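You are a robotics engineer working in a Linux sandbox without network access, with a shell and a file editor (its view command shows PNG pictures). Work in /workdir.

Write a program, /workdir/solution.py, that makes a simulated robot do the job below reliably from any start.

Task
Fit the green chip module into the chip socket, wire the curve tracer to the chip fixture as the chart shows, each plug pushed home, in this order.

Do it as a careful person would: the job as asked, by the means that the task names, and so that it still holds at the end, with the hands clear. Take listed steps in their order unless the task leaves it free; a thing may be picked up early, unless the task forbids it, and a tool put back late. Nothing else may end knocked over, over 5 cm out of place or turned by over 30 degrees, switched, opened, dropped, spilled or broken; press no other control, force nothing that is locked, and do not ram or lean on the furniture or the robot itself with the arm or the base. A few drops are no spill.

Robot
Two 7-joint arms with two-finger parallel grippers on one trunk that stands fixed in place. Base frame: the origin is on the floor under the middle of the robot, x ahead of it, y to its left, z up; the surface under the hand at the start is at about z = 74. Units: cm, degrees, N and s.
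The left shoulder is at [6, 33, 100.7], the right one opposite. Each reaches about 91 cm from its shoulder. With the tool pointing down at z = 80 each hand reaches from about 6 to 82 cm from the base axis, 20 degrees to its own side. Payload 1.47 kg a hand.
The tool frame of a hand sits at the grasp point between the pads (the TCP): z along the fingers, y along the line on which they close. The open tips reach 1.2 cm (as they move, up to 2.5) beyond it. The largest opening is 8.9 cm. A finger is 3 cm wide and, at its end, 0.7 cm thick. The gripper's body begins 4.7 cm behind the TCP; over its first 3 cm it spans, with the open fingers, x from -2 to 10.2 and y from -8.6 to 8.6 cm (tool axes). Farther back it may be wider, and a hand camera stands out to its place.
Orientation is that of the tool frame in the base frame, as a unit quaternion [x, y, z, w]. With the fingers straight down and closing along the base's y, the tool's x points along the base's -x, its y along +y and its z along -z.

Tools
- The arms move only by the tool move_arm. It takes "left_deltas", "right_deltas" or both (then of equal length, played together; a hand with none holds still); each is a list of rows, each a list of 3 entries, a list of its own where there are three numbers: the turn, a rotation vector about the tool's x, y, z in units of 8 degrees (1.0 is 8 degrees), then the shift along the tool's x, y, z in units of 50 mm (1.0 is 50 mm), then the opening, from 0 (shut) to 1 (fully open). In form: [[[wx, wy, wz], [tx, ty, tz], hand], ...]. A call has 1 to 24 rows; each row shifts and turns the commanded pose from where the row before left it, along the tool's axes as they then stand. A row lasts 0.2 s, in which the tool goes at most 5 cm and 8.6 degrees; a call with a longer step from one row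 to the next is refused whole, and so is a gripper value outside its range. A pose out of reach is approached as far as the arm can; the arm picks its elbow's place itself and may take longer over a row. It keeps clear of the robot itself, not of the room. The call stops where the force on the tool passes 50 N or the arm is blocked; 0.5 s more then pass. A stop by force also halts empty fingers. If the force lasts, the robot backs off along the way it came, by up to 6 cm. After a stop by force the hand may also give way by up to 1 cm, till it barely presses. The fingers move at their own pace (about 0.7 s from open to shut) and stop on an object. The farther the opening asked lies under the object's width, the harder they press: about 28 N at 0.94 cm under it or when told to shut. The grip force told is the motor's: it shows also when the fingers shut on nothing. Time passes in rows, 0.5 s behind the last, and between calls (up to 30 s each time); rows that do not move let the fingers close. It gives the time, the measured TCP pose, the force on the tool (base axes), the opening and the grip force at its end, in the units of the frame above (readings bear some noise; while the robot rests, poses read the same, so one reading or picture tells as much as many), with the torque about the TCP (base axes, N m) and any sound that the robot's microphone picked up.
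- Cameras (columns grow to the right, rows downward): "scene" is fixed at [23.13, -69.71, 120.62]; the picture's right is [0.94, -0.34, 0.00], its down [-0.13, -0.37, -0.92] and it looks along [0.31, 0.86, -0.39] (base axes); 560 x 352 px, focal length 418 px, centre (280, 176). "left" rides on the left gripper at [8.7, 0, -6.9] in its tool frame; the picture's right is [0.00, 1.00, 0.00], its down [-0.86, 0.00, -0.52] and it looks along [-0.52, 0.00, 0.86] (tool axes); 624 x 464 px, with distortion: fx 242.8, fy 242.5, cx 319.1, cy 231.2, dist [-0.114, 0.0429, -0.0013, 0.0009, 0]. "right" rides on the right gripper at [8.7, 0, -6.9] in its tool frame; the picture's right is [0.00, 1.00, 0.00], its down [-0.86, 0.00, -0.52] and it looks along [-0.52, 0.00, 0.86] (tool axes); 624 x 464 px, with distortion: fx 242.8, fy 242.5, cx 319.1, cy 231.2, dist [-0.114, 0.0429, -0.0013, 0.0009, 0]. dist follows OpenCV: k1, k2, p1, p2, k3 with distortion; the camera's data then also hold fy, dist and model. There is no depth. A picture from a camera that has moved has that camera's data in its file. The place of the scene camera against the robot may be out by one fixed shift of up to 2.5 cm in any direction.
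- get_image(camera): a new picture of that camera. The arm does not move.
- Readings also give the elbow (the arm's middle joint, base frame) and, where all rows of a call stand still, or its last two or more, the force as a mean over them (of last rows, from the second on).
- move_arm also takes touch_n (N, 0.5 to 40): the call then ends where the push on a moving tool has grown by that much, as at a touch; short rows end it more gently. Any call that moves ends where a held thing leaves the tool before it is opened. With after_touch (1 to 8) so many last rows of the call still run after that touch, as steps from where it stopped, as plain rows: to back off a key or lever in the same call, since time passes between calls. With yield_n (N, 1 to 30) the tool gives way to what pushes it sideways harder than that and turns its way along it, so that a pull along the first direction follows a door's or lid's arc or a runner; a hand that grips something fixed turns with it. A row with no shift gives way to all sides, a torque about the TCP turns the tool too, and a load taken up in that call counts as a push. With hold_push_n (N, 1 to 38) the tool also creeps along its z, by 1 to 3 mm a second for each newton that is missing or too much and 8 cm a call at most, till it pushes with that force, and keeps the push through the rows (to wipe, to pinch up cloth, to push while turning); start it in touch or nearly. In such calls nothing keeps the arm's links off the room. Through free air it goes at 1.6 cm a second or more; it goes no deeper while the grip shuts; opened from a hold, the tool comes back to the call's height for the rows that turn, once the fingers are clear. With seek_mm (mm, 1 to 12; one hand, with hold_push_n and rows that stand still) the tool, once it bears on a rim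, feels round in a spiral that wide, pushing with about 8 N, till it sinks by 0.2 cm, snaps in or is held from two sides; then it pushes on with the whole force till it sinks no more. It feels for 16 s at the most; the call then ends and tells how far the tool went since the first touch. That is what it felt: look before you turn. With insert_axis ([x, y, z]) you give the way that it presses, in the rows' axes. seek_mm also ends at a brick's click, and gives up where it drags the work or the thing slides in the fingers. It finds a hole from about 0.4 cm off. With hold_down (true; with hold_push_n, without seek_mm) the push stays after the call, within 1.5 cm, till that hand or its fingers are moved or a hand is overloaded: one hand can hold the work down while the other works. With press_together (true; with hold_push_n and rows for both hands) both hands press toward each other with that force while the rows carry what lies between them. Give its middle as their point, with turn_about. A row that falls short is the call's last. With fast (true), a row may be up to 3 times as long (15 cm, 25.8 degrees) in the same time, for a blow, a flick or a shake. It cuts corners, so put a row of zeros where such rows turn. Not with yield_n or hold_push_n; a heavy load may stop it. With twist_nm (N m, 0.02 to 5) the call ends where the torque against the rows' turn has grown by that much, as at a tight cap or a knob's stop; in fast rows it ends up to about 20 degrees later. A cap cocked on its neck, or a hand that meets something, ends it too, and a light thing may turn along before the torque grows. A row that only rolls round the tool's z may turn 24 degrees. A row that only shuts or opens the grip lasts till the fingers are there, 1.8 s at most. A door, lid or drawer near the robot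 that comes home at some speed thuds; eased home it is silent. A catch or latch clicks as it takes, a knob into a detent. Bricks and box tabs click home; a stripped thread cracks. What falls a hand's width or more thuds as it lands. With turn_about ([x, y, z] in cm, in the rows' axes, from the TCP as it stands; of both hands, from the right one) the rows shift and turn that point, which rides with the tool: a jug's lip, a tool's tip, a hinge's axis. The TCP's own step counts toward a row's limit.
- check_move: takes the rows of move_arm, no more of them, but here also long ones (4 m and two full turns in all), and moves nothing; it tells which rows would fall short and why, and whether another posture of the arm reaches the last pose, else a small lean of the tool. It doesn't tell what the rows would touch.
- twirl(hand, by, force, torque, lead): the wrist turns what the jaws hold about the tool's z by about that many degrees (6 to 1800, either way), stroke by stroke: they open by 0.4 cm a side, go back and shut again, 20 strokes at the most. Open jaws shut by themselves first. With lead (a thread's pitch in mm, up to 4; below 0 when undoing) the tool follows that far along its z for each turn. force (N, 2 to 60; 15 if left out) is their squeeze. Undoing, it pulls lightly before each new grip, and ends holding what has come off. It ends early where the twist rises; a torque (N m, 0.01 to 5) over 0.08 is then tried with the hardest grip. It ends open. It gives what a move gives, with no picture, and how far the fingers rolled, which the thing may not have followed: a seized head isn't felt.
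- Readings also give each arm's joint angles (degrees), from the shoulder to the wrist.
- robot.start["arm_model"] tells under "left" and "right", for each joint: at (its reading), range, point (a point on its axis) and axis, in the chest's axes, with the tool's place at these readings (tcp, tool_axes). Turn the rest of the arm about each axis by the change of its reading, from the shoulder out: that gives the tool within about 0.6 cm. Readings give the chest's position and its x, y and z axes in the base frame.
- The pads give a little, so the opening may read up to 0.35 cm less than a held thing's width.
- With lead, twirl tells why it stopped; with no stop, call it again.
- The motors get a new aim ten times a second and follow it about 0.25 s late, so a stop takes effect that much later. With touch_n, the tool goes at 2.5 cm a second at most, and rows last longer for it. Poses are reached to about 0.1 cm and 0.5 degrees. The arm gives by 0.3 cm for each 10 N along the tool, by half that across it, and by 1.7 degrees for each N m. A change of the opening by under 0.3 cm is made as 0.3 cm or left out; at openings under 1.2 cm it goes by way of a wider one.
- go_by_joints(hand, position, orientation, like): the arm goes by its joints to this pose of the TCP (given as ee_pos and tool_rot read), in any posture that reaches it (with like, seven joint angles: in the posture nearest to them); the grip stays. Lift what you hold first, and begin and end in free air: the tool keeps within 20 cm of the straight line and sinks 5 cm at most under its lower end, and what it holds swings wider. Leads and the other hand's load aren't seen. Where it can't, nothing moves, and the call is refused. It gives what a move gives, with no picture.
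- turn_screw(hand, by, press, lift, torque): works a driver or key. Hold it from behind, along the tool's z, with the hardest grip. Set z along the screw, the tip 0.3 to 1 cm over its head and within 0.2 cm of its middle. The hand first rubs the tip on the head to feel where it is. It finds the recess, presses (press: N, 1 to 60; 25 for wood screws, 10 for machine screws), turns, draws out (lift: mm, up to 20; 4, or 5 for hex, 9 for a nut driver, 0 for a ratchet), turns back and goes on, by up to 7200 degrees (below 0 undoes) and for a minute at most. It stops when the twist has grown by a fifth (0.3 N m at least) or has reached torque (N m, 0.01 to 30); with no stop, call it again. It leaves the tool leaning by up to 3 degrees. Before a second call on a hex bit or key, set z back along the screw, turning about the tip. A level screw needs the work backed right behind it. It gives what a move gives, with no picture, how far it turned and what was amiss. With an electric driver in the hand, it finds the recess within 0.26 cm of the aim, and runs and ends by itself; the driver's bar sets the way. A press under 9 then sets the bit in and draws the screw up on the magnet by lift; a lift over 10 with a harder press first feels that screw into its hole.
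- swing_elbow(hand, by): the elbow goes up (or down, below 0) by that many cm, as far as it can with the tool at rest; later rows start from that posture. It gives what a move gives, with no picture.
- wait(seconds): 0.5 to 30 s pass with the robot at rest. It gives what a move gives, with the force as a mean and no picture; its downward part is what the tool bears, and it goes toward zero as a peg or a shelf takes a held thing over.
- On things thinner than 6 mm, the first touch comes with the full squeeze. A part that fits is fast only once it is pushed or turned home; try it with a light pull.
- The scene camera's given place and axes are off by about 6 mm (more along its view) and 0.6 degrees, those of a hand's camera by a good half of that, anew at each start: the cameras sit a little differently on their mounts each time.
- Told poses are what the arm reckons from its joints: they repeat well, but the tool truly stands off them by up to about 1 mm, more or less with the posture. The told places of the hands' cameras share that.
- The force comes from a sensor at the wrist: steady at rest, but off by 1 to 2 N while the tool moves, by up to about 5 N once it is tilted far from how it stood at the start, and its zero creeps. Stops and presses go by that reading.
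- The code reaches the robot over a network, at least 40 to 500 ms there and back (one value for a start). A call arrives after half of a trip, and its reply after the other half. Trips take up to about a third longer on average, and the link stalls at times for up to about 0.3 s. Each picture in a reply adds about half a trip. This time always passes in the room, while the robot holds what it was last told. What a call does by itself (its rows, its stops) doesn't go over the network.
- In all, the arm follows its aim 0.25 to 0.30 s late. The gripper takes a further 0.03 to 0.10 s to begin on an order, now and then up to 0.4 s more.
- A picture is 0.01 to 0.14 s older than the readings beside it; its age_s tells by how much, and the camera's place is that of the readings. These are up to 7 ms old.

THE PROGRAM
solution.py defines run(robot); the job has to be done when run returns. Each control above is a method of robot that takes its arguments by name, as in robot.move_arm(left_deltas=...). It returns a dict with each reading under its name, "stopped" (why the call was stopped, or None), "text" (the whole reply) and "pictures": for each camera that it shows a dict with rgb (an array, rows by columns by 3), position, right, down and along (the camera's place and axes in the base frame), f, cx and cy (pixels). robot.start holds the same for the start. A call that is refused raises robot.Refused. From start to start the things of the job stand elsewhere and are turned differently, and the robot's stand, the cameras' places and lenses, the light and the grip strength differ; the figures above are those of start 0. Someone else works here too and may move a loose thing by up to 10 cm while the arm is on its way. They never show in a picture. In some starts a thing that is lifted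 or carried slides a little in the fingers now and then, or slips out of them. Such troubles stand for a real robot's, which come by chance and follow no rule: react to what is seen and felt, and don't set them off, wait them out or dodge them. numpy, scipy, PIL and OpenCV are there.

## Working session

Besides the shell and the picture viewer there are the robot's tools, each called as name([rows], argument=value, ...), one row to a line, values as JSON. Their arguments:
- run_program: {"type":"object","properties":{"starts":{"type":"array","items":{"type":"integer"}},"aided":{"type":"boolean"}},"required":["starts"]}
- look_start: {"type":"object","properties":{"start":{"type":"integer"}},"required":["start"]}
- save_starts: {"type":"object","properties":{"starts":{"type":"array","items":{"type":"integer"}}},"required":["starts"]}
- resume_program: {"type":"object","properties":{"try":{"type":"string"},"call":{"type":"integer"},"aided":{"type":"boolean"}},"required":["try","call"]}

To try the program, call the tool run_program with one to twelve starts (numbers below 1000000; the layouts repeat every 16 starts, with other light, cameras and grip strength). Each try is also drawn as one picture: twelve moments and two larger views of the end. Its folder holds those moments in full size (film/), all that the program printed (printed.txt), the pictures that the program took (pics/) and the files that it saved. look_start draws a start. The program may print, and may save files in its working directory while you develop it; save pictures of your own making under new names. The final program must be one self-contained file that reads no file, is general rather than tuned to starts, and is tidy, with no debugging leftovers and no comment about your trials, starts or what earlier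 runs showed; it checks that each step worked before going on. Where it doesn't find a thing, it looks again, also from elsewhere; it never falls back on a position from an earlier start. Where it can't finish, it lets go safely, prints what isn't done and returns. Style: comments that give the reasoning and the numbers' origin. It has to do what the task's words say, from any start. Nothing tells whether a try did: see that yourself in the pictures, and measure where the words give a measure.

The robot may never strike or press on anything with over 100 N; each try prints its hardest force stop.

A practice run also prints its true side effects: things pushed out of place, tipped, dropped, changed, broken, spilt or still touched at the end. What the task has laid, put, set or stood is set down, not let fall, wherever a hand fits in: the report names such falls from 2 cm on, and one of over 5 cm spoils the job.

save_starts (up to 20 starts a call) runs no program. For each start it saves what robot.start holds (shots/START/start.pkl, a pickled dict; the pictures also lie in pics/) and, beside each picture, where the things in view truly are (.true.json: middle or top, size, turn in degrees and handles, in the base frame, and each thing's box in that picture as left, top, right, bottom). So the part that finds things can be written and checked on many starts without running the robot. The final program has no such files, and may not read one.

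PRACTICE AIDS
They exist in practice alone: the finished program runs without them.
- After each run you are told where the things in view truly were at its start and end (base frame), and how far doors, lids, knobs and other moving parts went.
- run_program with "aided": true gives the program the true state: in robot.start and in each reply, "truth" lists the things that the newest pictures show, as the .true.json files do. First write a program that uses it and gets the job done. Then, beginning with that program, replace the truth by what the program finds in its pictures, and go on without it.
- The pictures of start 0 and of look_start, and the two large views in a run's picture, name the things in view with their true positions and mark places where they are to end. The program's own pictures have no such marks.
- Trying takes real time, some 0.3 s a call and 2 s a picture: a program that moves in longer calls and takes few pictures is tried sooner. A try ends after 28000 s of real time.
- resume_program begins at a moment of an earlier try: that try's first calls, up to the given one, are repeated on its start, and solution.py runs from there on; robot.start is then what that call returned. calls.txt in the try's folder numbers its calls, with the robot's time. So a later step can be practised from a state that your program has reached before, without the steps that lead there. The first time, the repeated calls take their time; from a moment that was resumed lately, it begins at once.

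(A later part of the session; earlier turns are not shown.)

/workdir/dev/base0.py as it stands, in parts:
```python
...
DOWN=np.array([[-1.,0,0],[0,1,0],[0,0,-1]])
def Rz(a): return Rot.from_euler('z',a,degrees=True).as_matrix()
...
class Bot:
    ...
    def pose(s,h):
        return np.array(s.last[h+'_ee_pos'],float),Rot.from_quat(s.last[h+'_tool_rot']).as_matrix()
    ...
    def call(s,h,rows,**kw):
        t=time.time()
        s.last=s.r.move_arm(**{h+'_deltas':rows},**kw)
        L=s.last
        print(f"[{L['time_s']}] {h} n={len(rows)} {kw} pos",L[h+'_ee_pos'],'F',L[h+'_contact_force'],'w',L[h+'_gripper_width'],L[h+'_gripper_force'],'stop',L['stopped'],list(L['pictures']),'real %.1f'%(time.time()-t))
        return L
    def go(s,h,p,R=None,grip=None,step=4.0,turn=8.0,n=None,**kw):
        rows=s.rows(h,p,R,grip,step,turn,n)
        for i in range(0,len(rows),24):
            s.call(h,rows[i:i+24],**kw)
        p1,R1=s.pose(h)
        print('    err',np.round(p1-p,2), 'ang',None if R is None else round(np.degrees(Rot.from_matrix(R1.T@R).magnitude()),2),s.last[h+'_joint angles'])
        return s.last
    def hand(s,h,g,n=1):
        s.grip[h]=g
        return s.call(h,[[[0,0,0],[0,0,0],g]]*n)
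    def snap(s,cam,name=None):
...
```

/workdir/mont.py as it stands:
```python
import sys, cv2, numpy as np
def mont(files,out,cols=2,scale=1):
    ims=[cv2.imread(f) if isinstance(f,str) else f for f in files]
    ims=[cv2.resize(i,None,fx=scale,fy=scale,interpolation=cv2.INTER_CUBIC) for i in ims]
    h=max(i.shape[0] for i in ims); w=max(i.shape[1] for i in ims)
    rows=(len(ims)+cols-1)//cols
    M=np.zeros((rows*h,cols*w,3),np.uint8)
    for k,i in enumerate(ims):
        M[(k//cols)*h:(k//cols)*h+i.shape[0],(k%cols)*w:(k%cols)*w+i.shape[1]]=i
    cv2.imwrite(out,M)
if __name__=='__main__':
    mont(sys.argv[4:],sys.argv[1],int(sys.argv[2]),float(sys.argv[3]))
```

```bash
cd /workdir && R=runs/003_start0; grep -v -E '^(left_|right_|chest|time_s|right joints)' $R/printed.txt | cut -c1-330 | sed -n 1,48p; python3 mont.py v/a.png 3 1 $R/snap_0[1-9]*.png
```

```text
[3.8] right n=11 {} pos [64.83, -23.04, 84.98] F [0.1, -0.2, 0.1] w 4.54 0.1 stop None [] real 2.4
    err [-0.07  0.16 -0.02] ang 0.12 [-29.8, 43.5, 51.6, 92.2, -37.3, 63.0, -175.2]
[6.3] right n=4 {} pos [64.99, -23.26, 77.32] F [-0.1, 0.0, 0.1] w 4.54 0.1 stop None [] real 1.5
    err [ 0.09 -0.06  0.02] ang 0.12 [-27.1, 50.0, 46.3, 93.6, -42.4, 55.4, -172.7]
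[7.4] right n=1 {} pos [64.9, -23.24, 77.31] F [0.0, 0.0, 0.3] w 4.54 0.0 stop None [] real 0.9
    err [ 0.   -0.04  0.01] ang 0.12 [-27.1, 49.8, 46.3, 93.9, -42.4, 55.3, -172.6]
[9.0] right n=1 {} pos [64.87, -23.31, 77.31] F [-0.1, -0.1, 0.2] w 2.59 28.1 stop None [] real 1.2
[10.5] right n=3 {} pos [64.89, -23.18, 87.98] F [0.1, 0.0, -0.4] w 2.59 28.0 stop None [] real 1.6
    err [-0.01  0.02 -0.02] ang 0.36 [-31.9, 43.2, 56.0, 89.7, -37.6, 68.0, -175.3]
snap 1 held real 1.4
[13.5] right n=6 {} pos [62.22, -0.25, 87.99] F [-0.2, -0.2, -0.4] w 2.59 28.4 stop None [] real 2.5
    err [ 0.02  0.05 -0.01] ang 0.35 [1.1, 50.2, 47.6, 71.9, -36.7, 73.0, -135.8]
[14.6] right n=1 {} pos [62.25, -0.23, 86.07] F [0.4, 0.0, 0.3] w 2.59 27.9 stop None [] real 1.3
    err [0.05 0.07 0.07] ang 0.27 [0.9, 51.3, 46.9, 73.3, -37.2, 70.5, -135.0]
[15.8] right n=1 {} pos [62.18, -0.41, 85.89] F [-0.1, 0.4, -0.5] w 2.59 27.7 stop None [] real 1.3
    err [-0.02 -0.11 -0.11] ang 0.27 [0.5, 51.1, 47.0, 74.0, -37.2, 70.1, -135.0]
snap 2 over real 1.2
[{'name': 'green chip module', 'centre': [62.2, -0.4, 83.5], 'size': [2.6, 3.4, 1.9], 'yaw': -86.0, 'tilt': 0, 'foot_top_z': [82.6, 84.5]}, {'name': 'chip socket', 'top': [62.2, -0.3, 82.2], 'size': [2.7, 3.5], 'yaw': -86.0}]
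[18.4] right n=10 {'touch_n': 3} pos [62.24, -0.4, 85.5] F [-0.5, -0.1, 0.3] w 2.59 27.7 stop stopped in row 5 (right hand): the force on the tool changed by as much as was asked; the commanded pose now lies on the row's line, as far along as the tool got [] real 2.4
    err [ 0.04 -0.1   1.5 ] ang 0.27 [0.6, 51.4, 46.7, 74.1, -37.3, 69.7, -134.9]
stopped in row 5 (right hand): the force on the tool changed by as much as was asked; the commanded pose now lies on the row's line, as far along as the tool got
[35.9] right n=4 {'hold_push_n': 25, 'seek_mm': 3} pos [62.22, -0.27, 85.52] F [-4.5, 2.6, 7.2] w 2.59 28.0 stop None [] real 21.8
the right tool went since the first touch: [-0.01, 0.12, 0.0]
snap 3 in real 1.2
[{'name': 'green chip module', 'centre': [62.3, -0.3, 83.2], 'size': [2.6, 3.4, 1.9], 'yaw': -86.0, 'tilt': 1, 'foot_top_z': [82.2, 84.2]}, {'name': 'chip socket', 'top': [62.2, -0.3, 82.2], 'size': [2.7, 3.5], 'yaw': -86.0}]
[38.4] right n=1 {} pos [62.19, -0.3, 85.51] F [-0.3, 0.0, -0.2] w 4.39 0.1 stop None [] real 1.8
[39.5] right n=1 {} pos [62.41, -0.67, 88.9] F [-0.5, 0.3, -0.9] w 4.39 0.1 stop None [] real 0.7
    err [ 0.22 -0.37 -0.61] ang 0.84 [2.2, 49.3, 46.0, 70.3, -35.0, 74.6, -136.8]
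snap 4 out real 1.0
[{'name': 'green chip module', 'centre': [62.3, -0.3, 83.1], 'size': [2.6, 3.4, 1.9], 'yaw': -85.0, 'tilt': 0, 'foot_top_z': [82.2, 84.1]}, {'name': 'chip socket', 'top': [62.2, -0.3, 82.2], 'size': [2.7, 3.5], 'yaw': -86.0}]
[41.7] right n=1 {} pos [62.48, -0.68, 89.0] F [0.1, 0.0, 0.0] w 0.0 22.6 stop None [] real 1.1
[45.8] right n=18 {'touch_n': 3} pos [62.33, -0.51, 86.53] F [-0.4, -0.2, 0.7] w 0.0 21.7 stop stopped in row 16 (right hand): the force on the tool changed by as much as was asked; the commanded pose now lies on the row's line, as far along as the tool got [] real 3.2
    err [ 0.14 -0.21  1.02] ang 0.34 [1.6, 50.3, 45.5, 73.2, -35.7, 70.7, -135.9]
about the tool's z of: [340.0, -40.0]
stopped in row 16 (right hand): the force on the tool changed by as much as was asked; the commanded pose now lies on the row's line, as far along as the tool got
[48.3] right n=8 {'hold_push_n': 38} pos [62.37, -0.4, 86.44] F [-15.5, -11.6, 38.7] w 0.0 21.9 stop None [] real 2.9
ce: [-11.67, -9.05, 28.15]
[49.8] right n=2 {} pos [62.14, -0.34, 87.79] F [-0.2, -0.1, -0.8] w 0.0 22.1 stop None [] real 1.7
    err [-0.05 -0.04 -2.72] ang 0.57 [2.3, 49.6, 45.4, 71.8, -34.9, 72.8, -136.7]
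[51.6] right n=1 {} pos [62.18, -0.35, 87.84] F [-0.2, -0.2, 0.0] w 8.89 0.1 stop None [] real 1.1
snap 5 out2 real 1.0
[{'name': 'green chip module', 'centre': [62.3, -0.2, 83.1], 'size': [2.6, 3.4, 1.9], 'yaw': -86.0, 'tilt': 0, 'foot_top_z': [82.2, 84.1]}, {'name': 'chip socket', 'top': [62.2, -0.3, 82.2], 'size': [2.7, 3.5], 'yaw': -86.0}]
[55.7] right n=12 {} pos [45.01, -5.01, 92.08] F [0.0, -0.2, 0.0] w 8.89 0.1 stop None [] real 2.5
    err [ 0.01 -0.01  0.08] ang 0.2 [-6.2, 6.5, 43.0, 119.1, -5.3, 56.3, -50.4]
[57.6] right n=4 {} pos [43.43, -3.9, 79.52] F [-0.5, -0.3, -0.3] w 2.59 0.0 stop None [] real 1.3
    err [-0.1   0.05 -0.13] ang 0.31 [-1.2, 21.4, 39.3, 126.6, -21.7, 38.6, -41.9]
snap 6 pre real 0.9
[60.4] right n=6 {'touch_n': 4} pos [43.65, -3.97, 76.73] F [-0.1, -0.2, -0.2] w 2.59 0.2 stop None [] real 1.4
```

View /workdir/v/a.png

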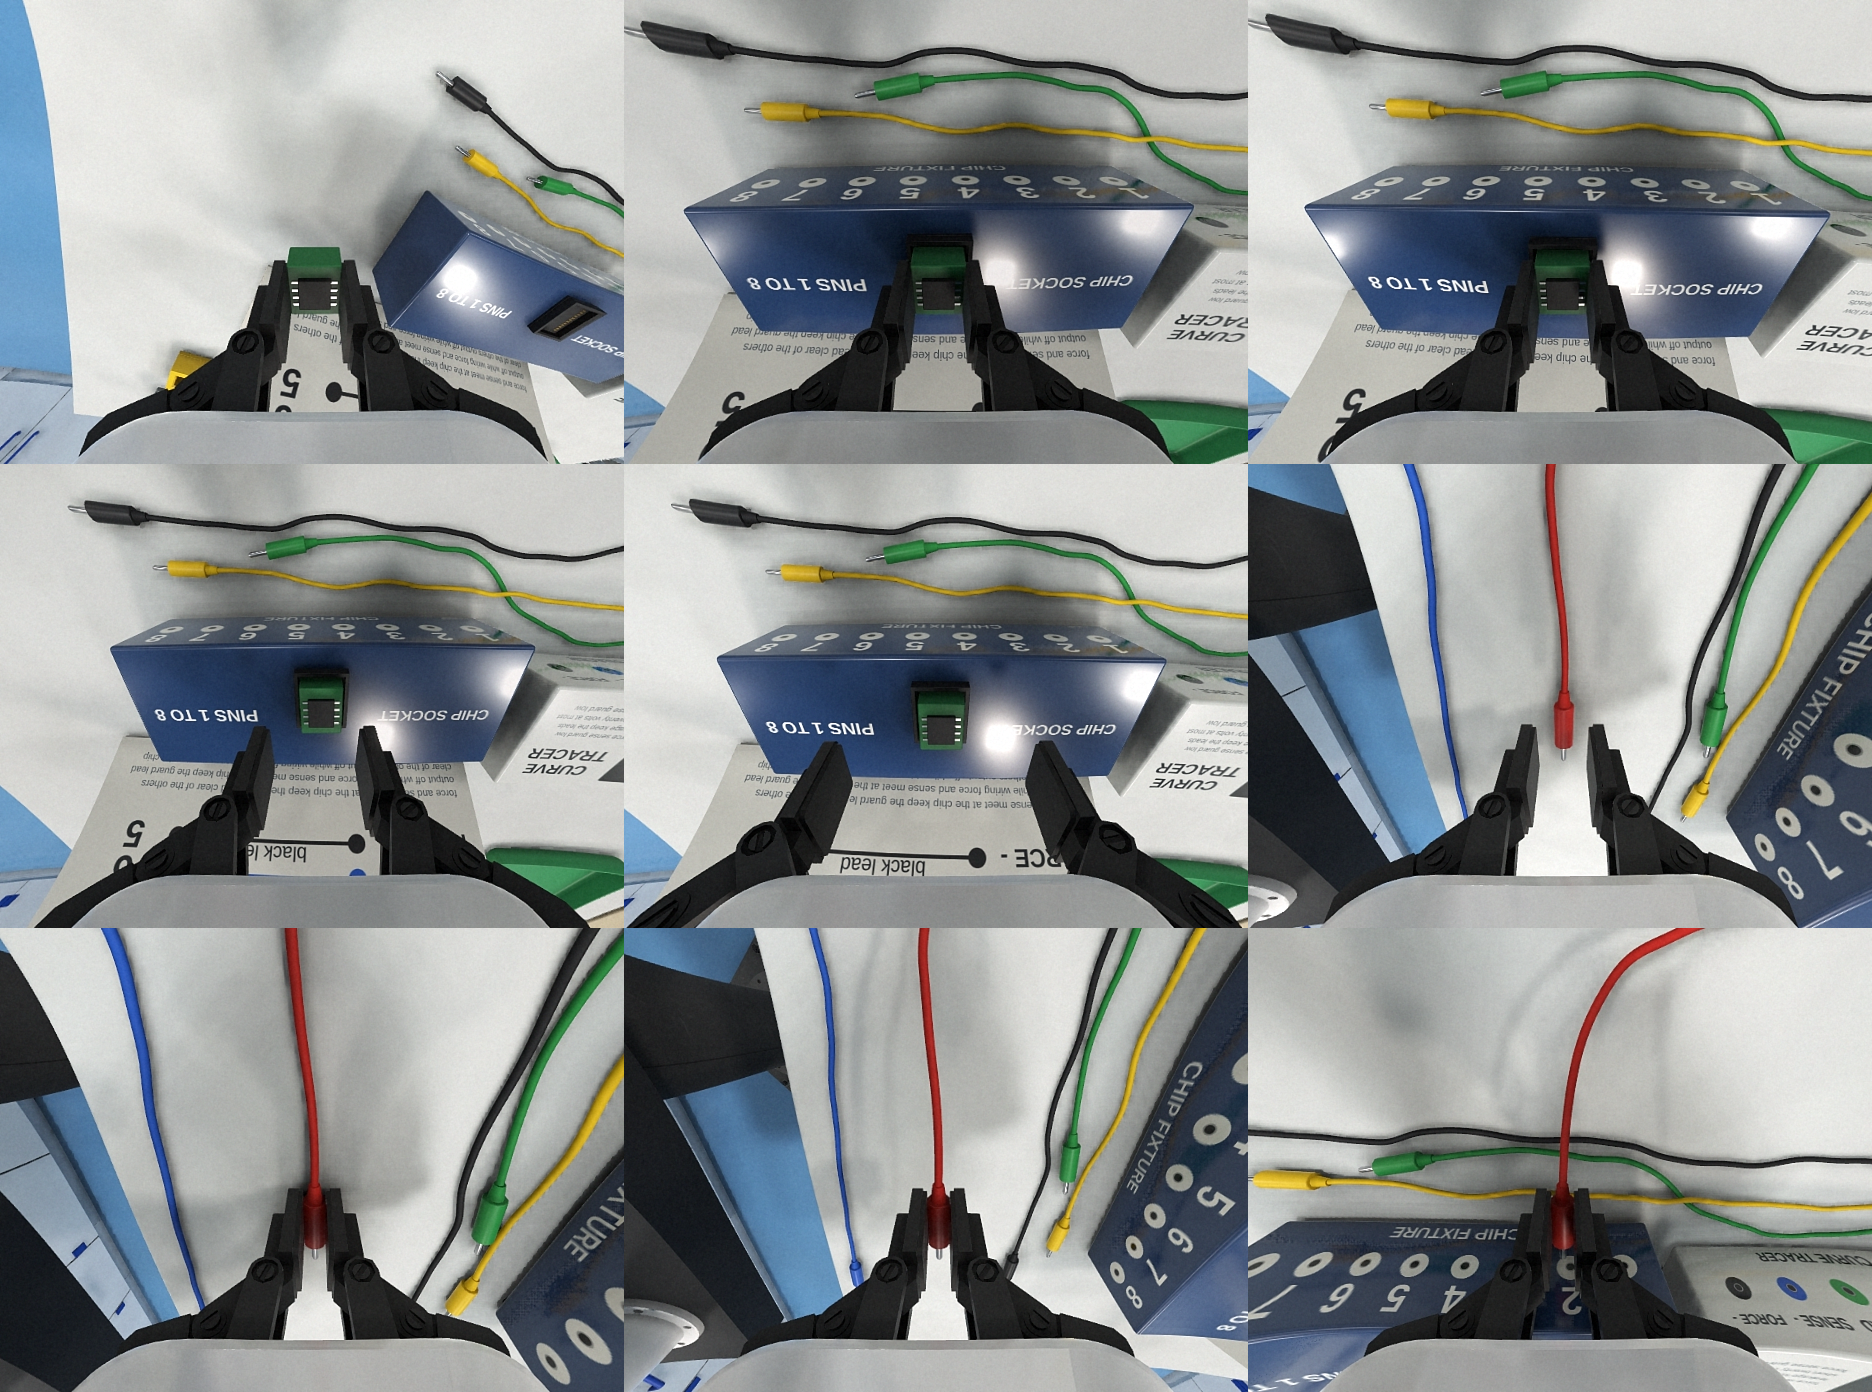

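```bash
cd /workdir && R=runs/003_start0; tail -4 $R/calls.txt; grep -i -n -E 'sound|click|heard|thud' $R/printed.txt | cut -c1-200; cat dev/base0.py > solution.py; cat >> solution.py <<'E'
Z=[[[0,0,0],[0,0,0],0]]
def extra(L): print('   >>',[l for l in L['text'].split('\n') if not l.startswith(('left_','right_','chest','time_s','right joints'))], L['right_wrist_torque'],L['right_tool_rot'])
def red(r): print([ (t['centre'],t['yaw'],t['tilt'],t['foot_top_z']) for t in r['truth'] if 'red test plug' in t['name']])
def run(robot):
    b=Bot(robot); b.grip['right']=0
    for i in range(3):
        b.last=L=robot.wait(seconds=0.5); print(L['right_ee_pos'],L['right_tool_rot'])
    for d in ([0,0.1,0],[0,0.05,0],[0,-0.05,0],[0,0,-0.1],[0,0,0.05]):
        b.call('right',[[[0,0,0],[x/5 for x in d],0]])
        b.last=L=robot.wait(seconds=0.5); print(d,L['right_ee_pos'],L['right_tool_rot'])
    r=b.snap('right','a'); red(r)
    L=b.call('right',[[[0,0,0],[-0.2/5,0,0],0]]*14,touch_n=3); extra(L)
    r=b.snap('right','b'); red(r)
    L=b.call('right',Z*4,hold_push_n=30,seek_mm=3,insert_axis=[-1,0,0]); extra(L)
    r=b.snap('right','c'); red(r)
    L=b.hand('right',2.0/8.89); extra(L)
    r=b.snap('right','d'); red(r)
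    L=b.call('right',[[[0,0,0],[0,0,-1/5],2.0/8.89]]*4); extra(L)
    r=b.snap('right','e'); red(r)
    b.snap('scene')
E
```

```text
32 68.9 s move_arm
33 70.1 s move_arm
34 70.5 s get_image
35 71.2 s get_image
```

resume_program(try="003_start0", call=33, aided=true)

```text
start 0: the program ran to its end; ended at 105 s after 23 calls; force stops 0; side effects: none; picture: runs/004_start0/film.png
truly, at the start (base frame, cm): green chip module middle [64.9, -23.2, 74.9], turned -63.0 degrees; chip socket top [62.2, -0.3, 82.2], turned -86.0 degrees; blue test lead middle [36.0, 7.6, 74.2]; blue test plug middle [36.1, 34.6, 74.6], turned 0.0 degrees; blue test plug middle [35.8, -19.5, 74.6], turned 179.0 degrees; red test lead middle [41.4, 22.1, 74.2]; red test plug middle [39.4, 49.1, 74.6], turned -176.0 degrees; red test plug middle [43.6, -4.8, 74.6], turned 5.0 degrees; green test lead middle [56.0, 22.0, 74.2]; green test plug middle [57.9, 48.4, 74.6], turned 178.0 degrees; green test plug middle [53.4, -4.0, 74.6], turned 14.0 degrees; black test lead middle [51.6, 10.0, 74.2]; black test plug middle [51.8, 37.0, 74.6], turned 168.0 degrees; black test plug middle [51.7, -17.1, 74.6], turned 19.0 degrees; yellow test lead middle [55.4, 15.0, 74.3]; yellow test plug middle [55.2, 42.1, 74.6], turned 177.0 degrees
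truly, at the end (base frame, cm): green chip module middle [65.6, 0.2, 83.1], turned -97.0 degrees; chip socket top [65.7, 0.1, 82.2], turned -97.0 degrees; blue test lead middle [36.0, 7.6, 74.2]; blue test plug middle [36.1, 34.6, 74.6], turned 0.0 degrees; blue test plug middle [35.8, -19.5, 74.6], turned 179.0 degrees; red test lead middle [44.4, 24.3, 75.0]; red test plug middle [39.3, 49.4, 74.6], turned 27.0 degrees; red test plug middle [61.8, 8.9, 78.2], turned 87.0 degrees; green test lead middle [56.0, 22.0, 74.2]; green test plug middle [57.9, 48.4, 74.6], turned 178.0 degrees; green test plug middle [53.4, -4.0, 74.6], turned 14.0 degrees; black test lead middle [51.6, 10.0, 74.2]; black test plug middle [51.8, 37.0, 74.6], turned 168.0 degrees; black test plug middle [51.7, -17.1, 74.6], turned 19.0 degrees; yellow test lead middle [55.4, 15.0, 74.3]; yellow test plug middle [55.2, 42.1, 74.6], turned 177.0 degrees
3 stop None [] real 1.7
[0, 0.05, 0] [53.55, 7.03, 80.27] [-0.037, 0.999, 0.004, -0.001]
[80.8] right n=1 {} pos [53.55, 7.03, 80.26] F [-0.2, -0.6, -0.3] w 1.19 27.4 stop None [] real 1.3
[0, -0.05, 0] [53.55, 7.03, 80.26] [-0.037, 0.999, 0.004, -0.001]
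[83.4] right n=1 {} pos [53.49, 6.97, 80.39] F [-0.3, -0.4, -0.4] w 1.19 27.4 stop None [] real 1.8
[0, 0, -0.1] [53.5, 6.96, 80.37] [-0.037, 0.999, 0.004, -0.001]
[86.0] right n=1 {} pos [53.5, 6.96, 80.37] F [-0.2, -0.4, -0.4] w 1.19 27.4 stop None [] real 1.5
[0, 0, 0.05] [53.5, 6.96, 80.37] [-0.037, 0.999, 0.004, -0.001]
snap 1 a real 1.6
[([39.2, 49.4, 74.6], 9.0, 90, [74.0, 75.3]), ([54.4, 7.1, 78.3], 96.0, 90, [77.5, 79.0])]
[90.4] right n=14 {'touch_n': 3} pos [54.29, 7.1, 80.31] F [-0.8, 0.1, -0.7] w 1.19 28.2 stop stopped in row 7 (right hand): the force on the tool changed by as much as was asked; the commanded pose now lies on the row's line, as far along as the tool got [] real 5.5
   >> ["stopped in row 7 (right hand): the force on the tool changed by as much as was asked; the commanded pose now lies on the row's line, as far along as the tool got"] [0.08, 0.01, 0.04] [-0.037, 0.999, 0.004, -0.001]
snap 2 b real 1.4
[([39.2, 49.4, 74.6], 9.0, 90, [74.0, 75.3]), ([55.2, 7.2, 78.2], 96.0, 90, [77.5, 78.9])]
[98.9] right n=4 {'hold_push_n': 30, 'seek_mm': 3, 'insert_axis': [-1, 0, 0]} pos [61.22, 8.84, 80.18] F [0.2, 0.9, -0.8] w 1.22 27.4 stop stopped in row 4 (right hand): it sank and bears again, or is held from two sides; the commanded pose is now the measured one [] real 25.6
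   >> ['the right tool went since the first touch: [6.44, 1.49, -0.1]', 'heard: snap', 'stopped in row 4 (right hand): it sank and bears again, or is held from two sides; the commanded pose is now the measured one'] [0.1, 0.03, -0.32] [0.036, 0.998, 0.011, -0.041]
snap 3 c real 1.4
[([39.3, 49.4, 74.6], 27.0, 90, [74.0, 75.3]), ([61.8, 8.8, 78.2], 88.0, 91, [77.4, 78.9])]
[100.9] right n=1 {} pos [61.22, 8.85, 80.18] F [-0.2, -0.3, -0.2] w 2.05 0.1 stop None [] real 2.0
   >> [] [0.06, -0.03, 0.0] [0.033, 0.999, 0.011, -0.04]
snap 4 d real 1.2
[([39.3, 49.4, 74.6], 27.0, 90, [74.0, 75.3]), ([61.8, 8.9, 78.2], 87.0, 91, [77.4, 78.9])]
[103.5] right n=4 {} pos [61.56, 8.72, 84.18] F [-0.1, -0.5, -0.3] w 2.05 0.1 stop None [] real 1.9
   >> [] [0.08, -0.02, -0.01] [0.033, 0.999, 0.011, -0.04]
snap 5 e real 1.0
[([39.3, 49.4, 74.6], 27.0, 90, [74.0, 75.3]), ([61.8, 8.9, 78.2], 87.0, 91, [77.4, 78.9])]
snap 6 None real 0.8
```

```bash
cd /workdir && R=runs/004_start0; head -8 $R/printed.txt | cut -c1-200; python3 mont.py v/a.png 3 1 $R/snap_0[1-9]*.png
```

```text
[53.46, 6.85, 80.27] [-0.037, 0.999, 0.004, -0.001]
[53.46, 6.85, 80.27] [-0.037, 0.999, 0.004, -0.001]
[53.46, 6.85, 80.27] [-0.037, 0.999, 0.004, -0.001]
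[75.6] right n=1 {} pos [53.49, 6.93, 80.26] F [-0.4, -0.5, -0.4] w 1.19 27.5 stop None [] real 1.9
[0, 0.1, 0] [53.48, 6.94, 80.27] [-0.037, 0.999, 0.004, -0.001]
[78.2] right n=1 {} pos [53.54, 7.03, 80.26] F [-0.3, -0.6, -0.3] w 1.19 27.3 stop None [] real 1.7
[0, 0.05, 0] [53.55, 7.03, 80.27] [-0.037, 0.999, 0.004, -0.001]
[80.8] right n=1 {} pos [53.55, 7.03, 80.26] F [-0.2, -0.6, -0.3] w 1.19 27.4 stop None [] real 1.3
```

View /workdir/v/a.png

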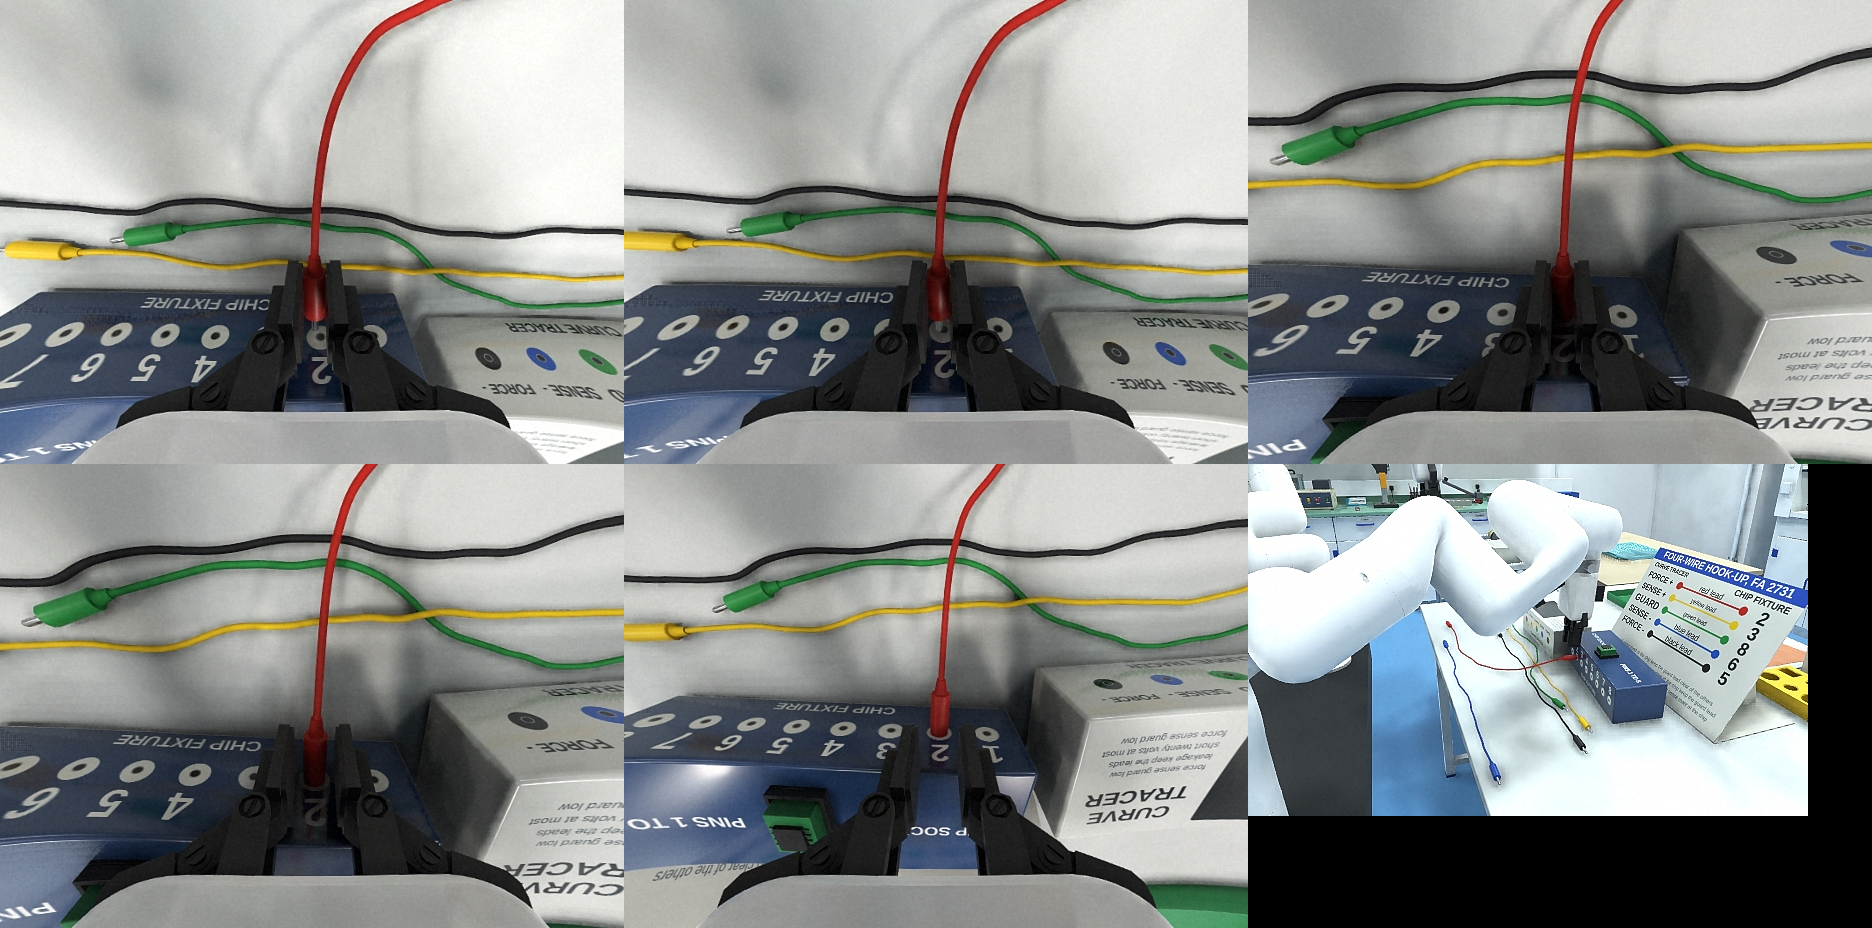

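```bash
cd /workdir && cat dev/base0.py > solution.py; cat >> solution.py <<'E'
Z=[[[0,0,0],[0,0,0],0]]
def ex(L): return [l for l in L['text'].split('\n') if not l.startswith(('left_','right_','chest','time_s','right joints','left joints'))]
def red(r): print([ (t.get('centre',t.get('top')),t['yaw']) for t in r['truth'] if 'red test plug' in t['name'] or 'sock' in t['name']])
def run(robot):
    b=Bot(robot); b.grip['right']=0
    robot.move_arm(right_deltas=[[[0,0,0],[-0.6/5,0.25/5,-0.05/5],0]])
    for i in range(30):
        L=robot.move_arm(right_deltas=[[[0,0,0],[-0.1/5,0,0],0]])
        print(i,L['right_ee_pos'],L['right_contact_force'],L['right_wrist_torque'],L['right_tool_rot'][2:],ex(L))
        if i in(9,19,24,29): red(b.snap('right'))
E
```

```text
(no output)
```

resume_program(try="003_start0", call=33, aided=true)

```text
start 0: the program ran to its end; ended at 109 s after 35 calls; force stops 0; side effects: w red lead b is still touched; picture: runs/005_start0/film.png
truly, at the start (base frame, cm): green chip module middle [64.9, -23.2, 74.9], turned -63.0 degrees; chip socket top [62.2, -0.3, 82.2], turned -86.0 degrees; blue test lead middle [36.0, 7.6, 74.2]; blue test plug middle [36.1, 34.6, 74.6], turned 0.0 degrees; blue test plug middle [35.8, -19.5, 74.6], turned 179.0 degrees; red test lead middle [41.4, 22.1, 74.2]; red test plug middle [39.4, 49.1, 74.6], turned -176.0 degrees; red test plug middle [43.6, -4.8, 74.6], turned 5.0 degrees; green test lead middle [56.0, 22.0, 74.2]; green test plug middle [57.9, 48.4, 74.6], turned 178.0 degrees; green test plug middle [53.4, -4.0, 74.6], turned 14.0 degrees; black test lead middle [51.6, 10.0, 74.2]; black test plug middle [51.8, 37.0, 74.6], turned 168.0 degrees; black test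 plug middle [51.7, -17.1, 74.6], turned 19.0 degrees; yellow test lead middle [55.4, 15.0, 74.3]; yellow test plug middle [55.2, 42.1, 74.6], turned 177.0 degrees
truly, at the end (base frame, cm): green chip module middle [62.3, -0.2, 83.1], turned -86.0 degrees; chip socket top [62.2, -0.3, 82.2], turned -86.0 degrees; blue test lead middle [36.0, 7.6, 74.2]; blue test plug middle [36.1, 34.6, 74.6], turned 0.0 degrees; blue test plug middle [35.8, -19.5, 74.6], turned 179.0 degrees; red test lead middle [42.2, 23.6, 75.0]; red test plug middle [39.2, 49.4, 74.6], turned 10.0 degrees; red test plug middle [56.8, 7.6, 78.2], turned 94.0 degrees; green test lead middle [56.0, 22.0, 74.2]; green test plug middle [57.9, 48.4, 74.6], turned 178.0 degrees; green test plug middle [53.4, -4.0, 74.6], turned 14.0 degrees; black test lead middle [51.6, 10.0, 74.2]; black test plug middle [51.8, 37.0, 74.6], turned 168.0 degrees; black test plug middle [51.7, -17.1, 74.6], turned 19.0 degrees; yellow test lead middle [55.4, 15.0, 74.3]; yellow test plug middle [55.2, 42.1, 74.6], turned 177.0 degrees
32] [-3.5, 1.1, 0.2] [0.07, 0.01, 0.06] [0.004, -0.002] []
5 [54.58, 7.33, 80.3] [-1.9, 2.0, -1.0] [0.12, 0.04, 0.1] [0.005, -0.002] []
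6 [54.63, 7.34, 80.31] [-2.3, 1.9, -1.4] [0.1, 0.04, 0.09] [0.004, -0.003] []
7 [54.7, 7.35, 80.29] [-3.7, 1.5, -0.8] [0.07, 0.05, 0.08] [0.004, -0.004] []
8 [54.72, 7.35, 80.29] [-4.5, 1.0, -0.4] [0.11, 0.05, 0.07] [0.004, -0.004] []
9 [54.78, 7.36, 80.32] [-5.6, 1.2, -0.3] [0.07, 0.05, 0.06] [0.004, -0.005] []
snap 1 None real 1.2
[([62.2, -0.3, 82.2], -86.0), ([39.2, 49.4, 74.6], 10.0), ([55.6, 7.5, 78.2], 94.0)]
10 [54.79, 7.36, 80.32] [-6.0, 0.7, -0.3] [0.1, 0.09, 0.06] [0.004, -0.005] []
11 [54.86, 7.36, 80.32] [-8.1, -0.7, 0.6] [0.06, 0.09, 0.01] [0.003, -0.005] []
12 [55.13, 7.39, 80.3] [-4.8, 0.7, -1.0] [0.1, 0.07, 0.05] [0.004, -0.005] []
13 [55.15, 7.39, 80.3] [-5.1, 0.9, -0.8] [0.08, 0.06, 0.06] [0.004, -0.005] []
14 [55.21, 7.4, 80.33] [-5.8, 1.1, -0.9] [0.08, 0.06, 0.06] [0.004, -0.005] []
15 [55.28, 7.4, 80.31] [-8.8, -1.0, 0.5] [0.02, 0.08, 0.0] [0.003, -0.005] []
16 [55.28, 7.4, 80.31] [-8.6, -1.0, 0.6] [0.04, 0.1, 0.01] [0.003, -0.005] []
17 [55.32, 7.4, 80.32] [-11.0, -1.7, 1.1] [0.01, 0.1, -0.02] [0.003, -0.007] []
18 [55.33, 7.41, 80.31] [-11.8, -2.4, 2.6] [0.0, 0.08, -0.05] [0.003, -0.006] []
19 [55.39, 7.42, 80.33] [-14.0, -4.4, 4.0] [-0.02, 0.1, -0.1] [0.001, -0.007] []
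snap 2 None real 1.1
[([62.2, -0.3, 82.2], -86.0), ([39.2, 49.4, 74.6], 10.0), ([56.2, 7.5, 78.2], 93.0)]
20 [55.42, 7.42, 80.33] [-15.9, -4.9, 4.7] [-0.07, 0.12, -0.11] [0.001, -0.008] []
21 [55.43, 7.42, 80.32] [-15.8, -5.2, 4.4] [-0.09, 0.12, -0.14] [0.0, -0.006] []
22 [55.44, 7.42, 80.32] [-16.9, -5.0, 3.9] [-0.02, 0.16, -0.1] [0.0, -0.007] []
23 [55.52, 7.44, 80.3] [-19.4, -7.3, 6.5] [-0.06, 0.14, -0.18] [-0.001, -0.007] []
24 [55.52, 7.44, 80.31] [-20.0, -7.4, 5.6] [-0.08, 0.17, -0.18] [-0.002, -0.008] []
snap 3 None real 1.1
[([62.2, -0.3, 82.2], -86.0), ([39.2, 49.4, 74.6], 10.0), ([56.3, 7.5, 78.2], 93.0)]
25 [55.91, 7.46, 80.29] [-14.6, -4.1, 3.8] [-0.02, 0.11, -0.13] [0.0, -0.005] ['heard: snap']
26 [55.91, 7.47, 80.29] [-15.9, -5.0, 3.3] [-0.01, 0.11, -0.17] [0.0, -0.005] []
27 [55.91, 7.47, 80.29] [-17.8, -5.1, 3.7] [-0.06, 0.08, -0.2] [0.0, -0.006] []
28 [55.92, 7.48, 80.29] [-20.5, -7.5, 4.8] [-0.05, 0.15, -0.22] [-0.002, -0.007] []
29 [55.96, 7.5, 80.29] [-21.2, -7.0, 4.9] [-0.06, 0.16, -0.24] [-0.002, -0.008] []
snap 4 None real 1.3
[([62.2, -0.3, 82.2], -86.0), ([39.2, 49.4, 74.6], 10.0), ([56.8, 7.6, 78.2], 94.0)]
```

```bash
cd /workdir && cat dev/base0.py > solution.py; cat >> solution.py <<'E'
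Z=[[[0,0,0],[0,0,0],0]]
def ex(L): return [l for l in L['text'].split('\n') if not l.startswith(('left_','right_','chest','time_s','right joints','left joints'))]
def run(robot):
    b=Bot(robot); b.call0=b.call
    T=robot.start['truth']
    s=[t for t in T if t['name']=='chip socket'][0]; yaw=s['yaw']+90; S=np.array(s['top'])
    f=Rz(yaw)[:,0]; l=Rz(yaw)[:,1]
    pl=[t for t in T if 'plug' in t['name'] and t['centre'][1]<S[1]+5 and 'blue' in t['name']][0]
    ld=[t for t in T if t['name']=='blue test lead'][0]
    c=np.array(pl['centre']); e=min(ld['corners'],key=lambda q:np.linalg.norm(np.array(q)-c))
    d=c-np.array(e); d[2]=0; d/=np.linalg.norm(d)
    R=Rz(np.degrees(np.arctan2(d[1],d[0])))@DOWN
    g=c-d*0.85+[0,0,2.05]
    b.go('left',[42,38,100],DOWN,grip=0)
    b.go('right',g+[0,0,4],R,grip=2.4/8.89,step=4.8)
    b.go('right',g,R,step=1,touch_n=4)
    b.hand('right',0)
    b.go('right',g+[0,0,6],R)
    R=Rz(yaw)@DOWN
    j=S-3.8*f-11.4*l; j[2]=78.28
    b.go('right',j-f*5+[0,0,2.05],R)
    b.go('right',j-f*4.0+[0,0,2.05],R)
    b.go('right',j-f*4.0+[0,0,2.05],R)
    L=b.call('right',[[[0,0,0],[-0.2/5,0,0],0]]*6,touch_n=6)
    out=[]
    for i in range(24):
        L=b.last=robot.move_arm(right_deltas=[[[0,0,0],[-0.15/5,0,0],0]])
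        x=(np.array(L['right_ee_pos'])-j)@f; F=-np.array(L['right_contact_force'])@f
        out.append(f"{x:.2f}:{F:.0f}"+('SNAP' if 'snap' in L['text'] else ''))
        if x>-1.3 or F>42: break
    print('RES plug',' '.join(out))
    b.hand('right',0.25)
    p,R=b.pose('right')
    b.go('right',p+[-3,0,10],R)
    r=b.snap('right'); print('RES',[t for t in r['truth'] if 'sock' in t['name']],s)
    b.go('right',[40,-30,95],DOWN)
    q=S+[-10,34,0]; q[2]=80.5
    b.go('left',q+[0,0,5],DOWN); b.go('left',q,DOWN)
    L=b.call('left',[[[0,0,0],[-0.5/5,0,0],0]]*24,touch_n=5)
    out=[]
    for i in range(14):
        L=b.last=robot.move_arm(left_deltas=[[[0,0,0],[-0.2/5,0,0],0]])
        out.append(f"{L['left_ee_pos'][0]:.2f}:{-L['left_contact_force'][0]:.0f}")
    print('RES tracer',' '.join(out))
    b.snap('left')
E
```

```text
(no output)
```

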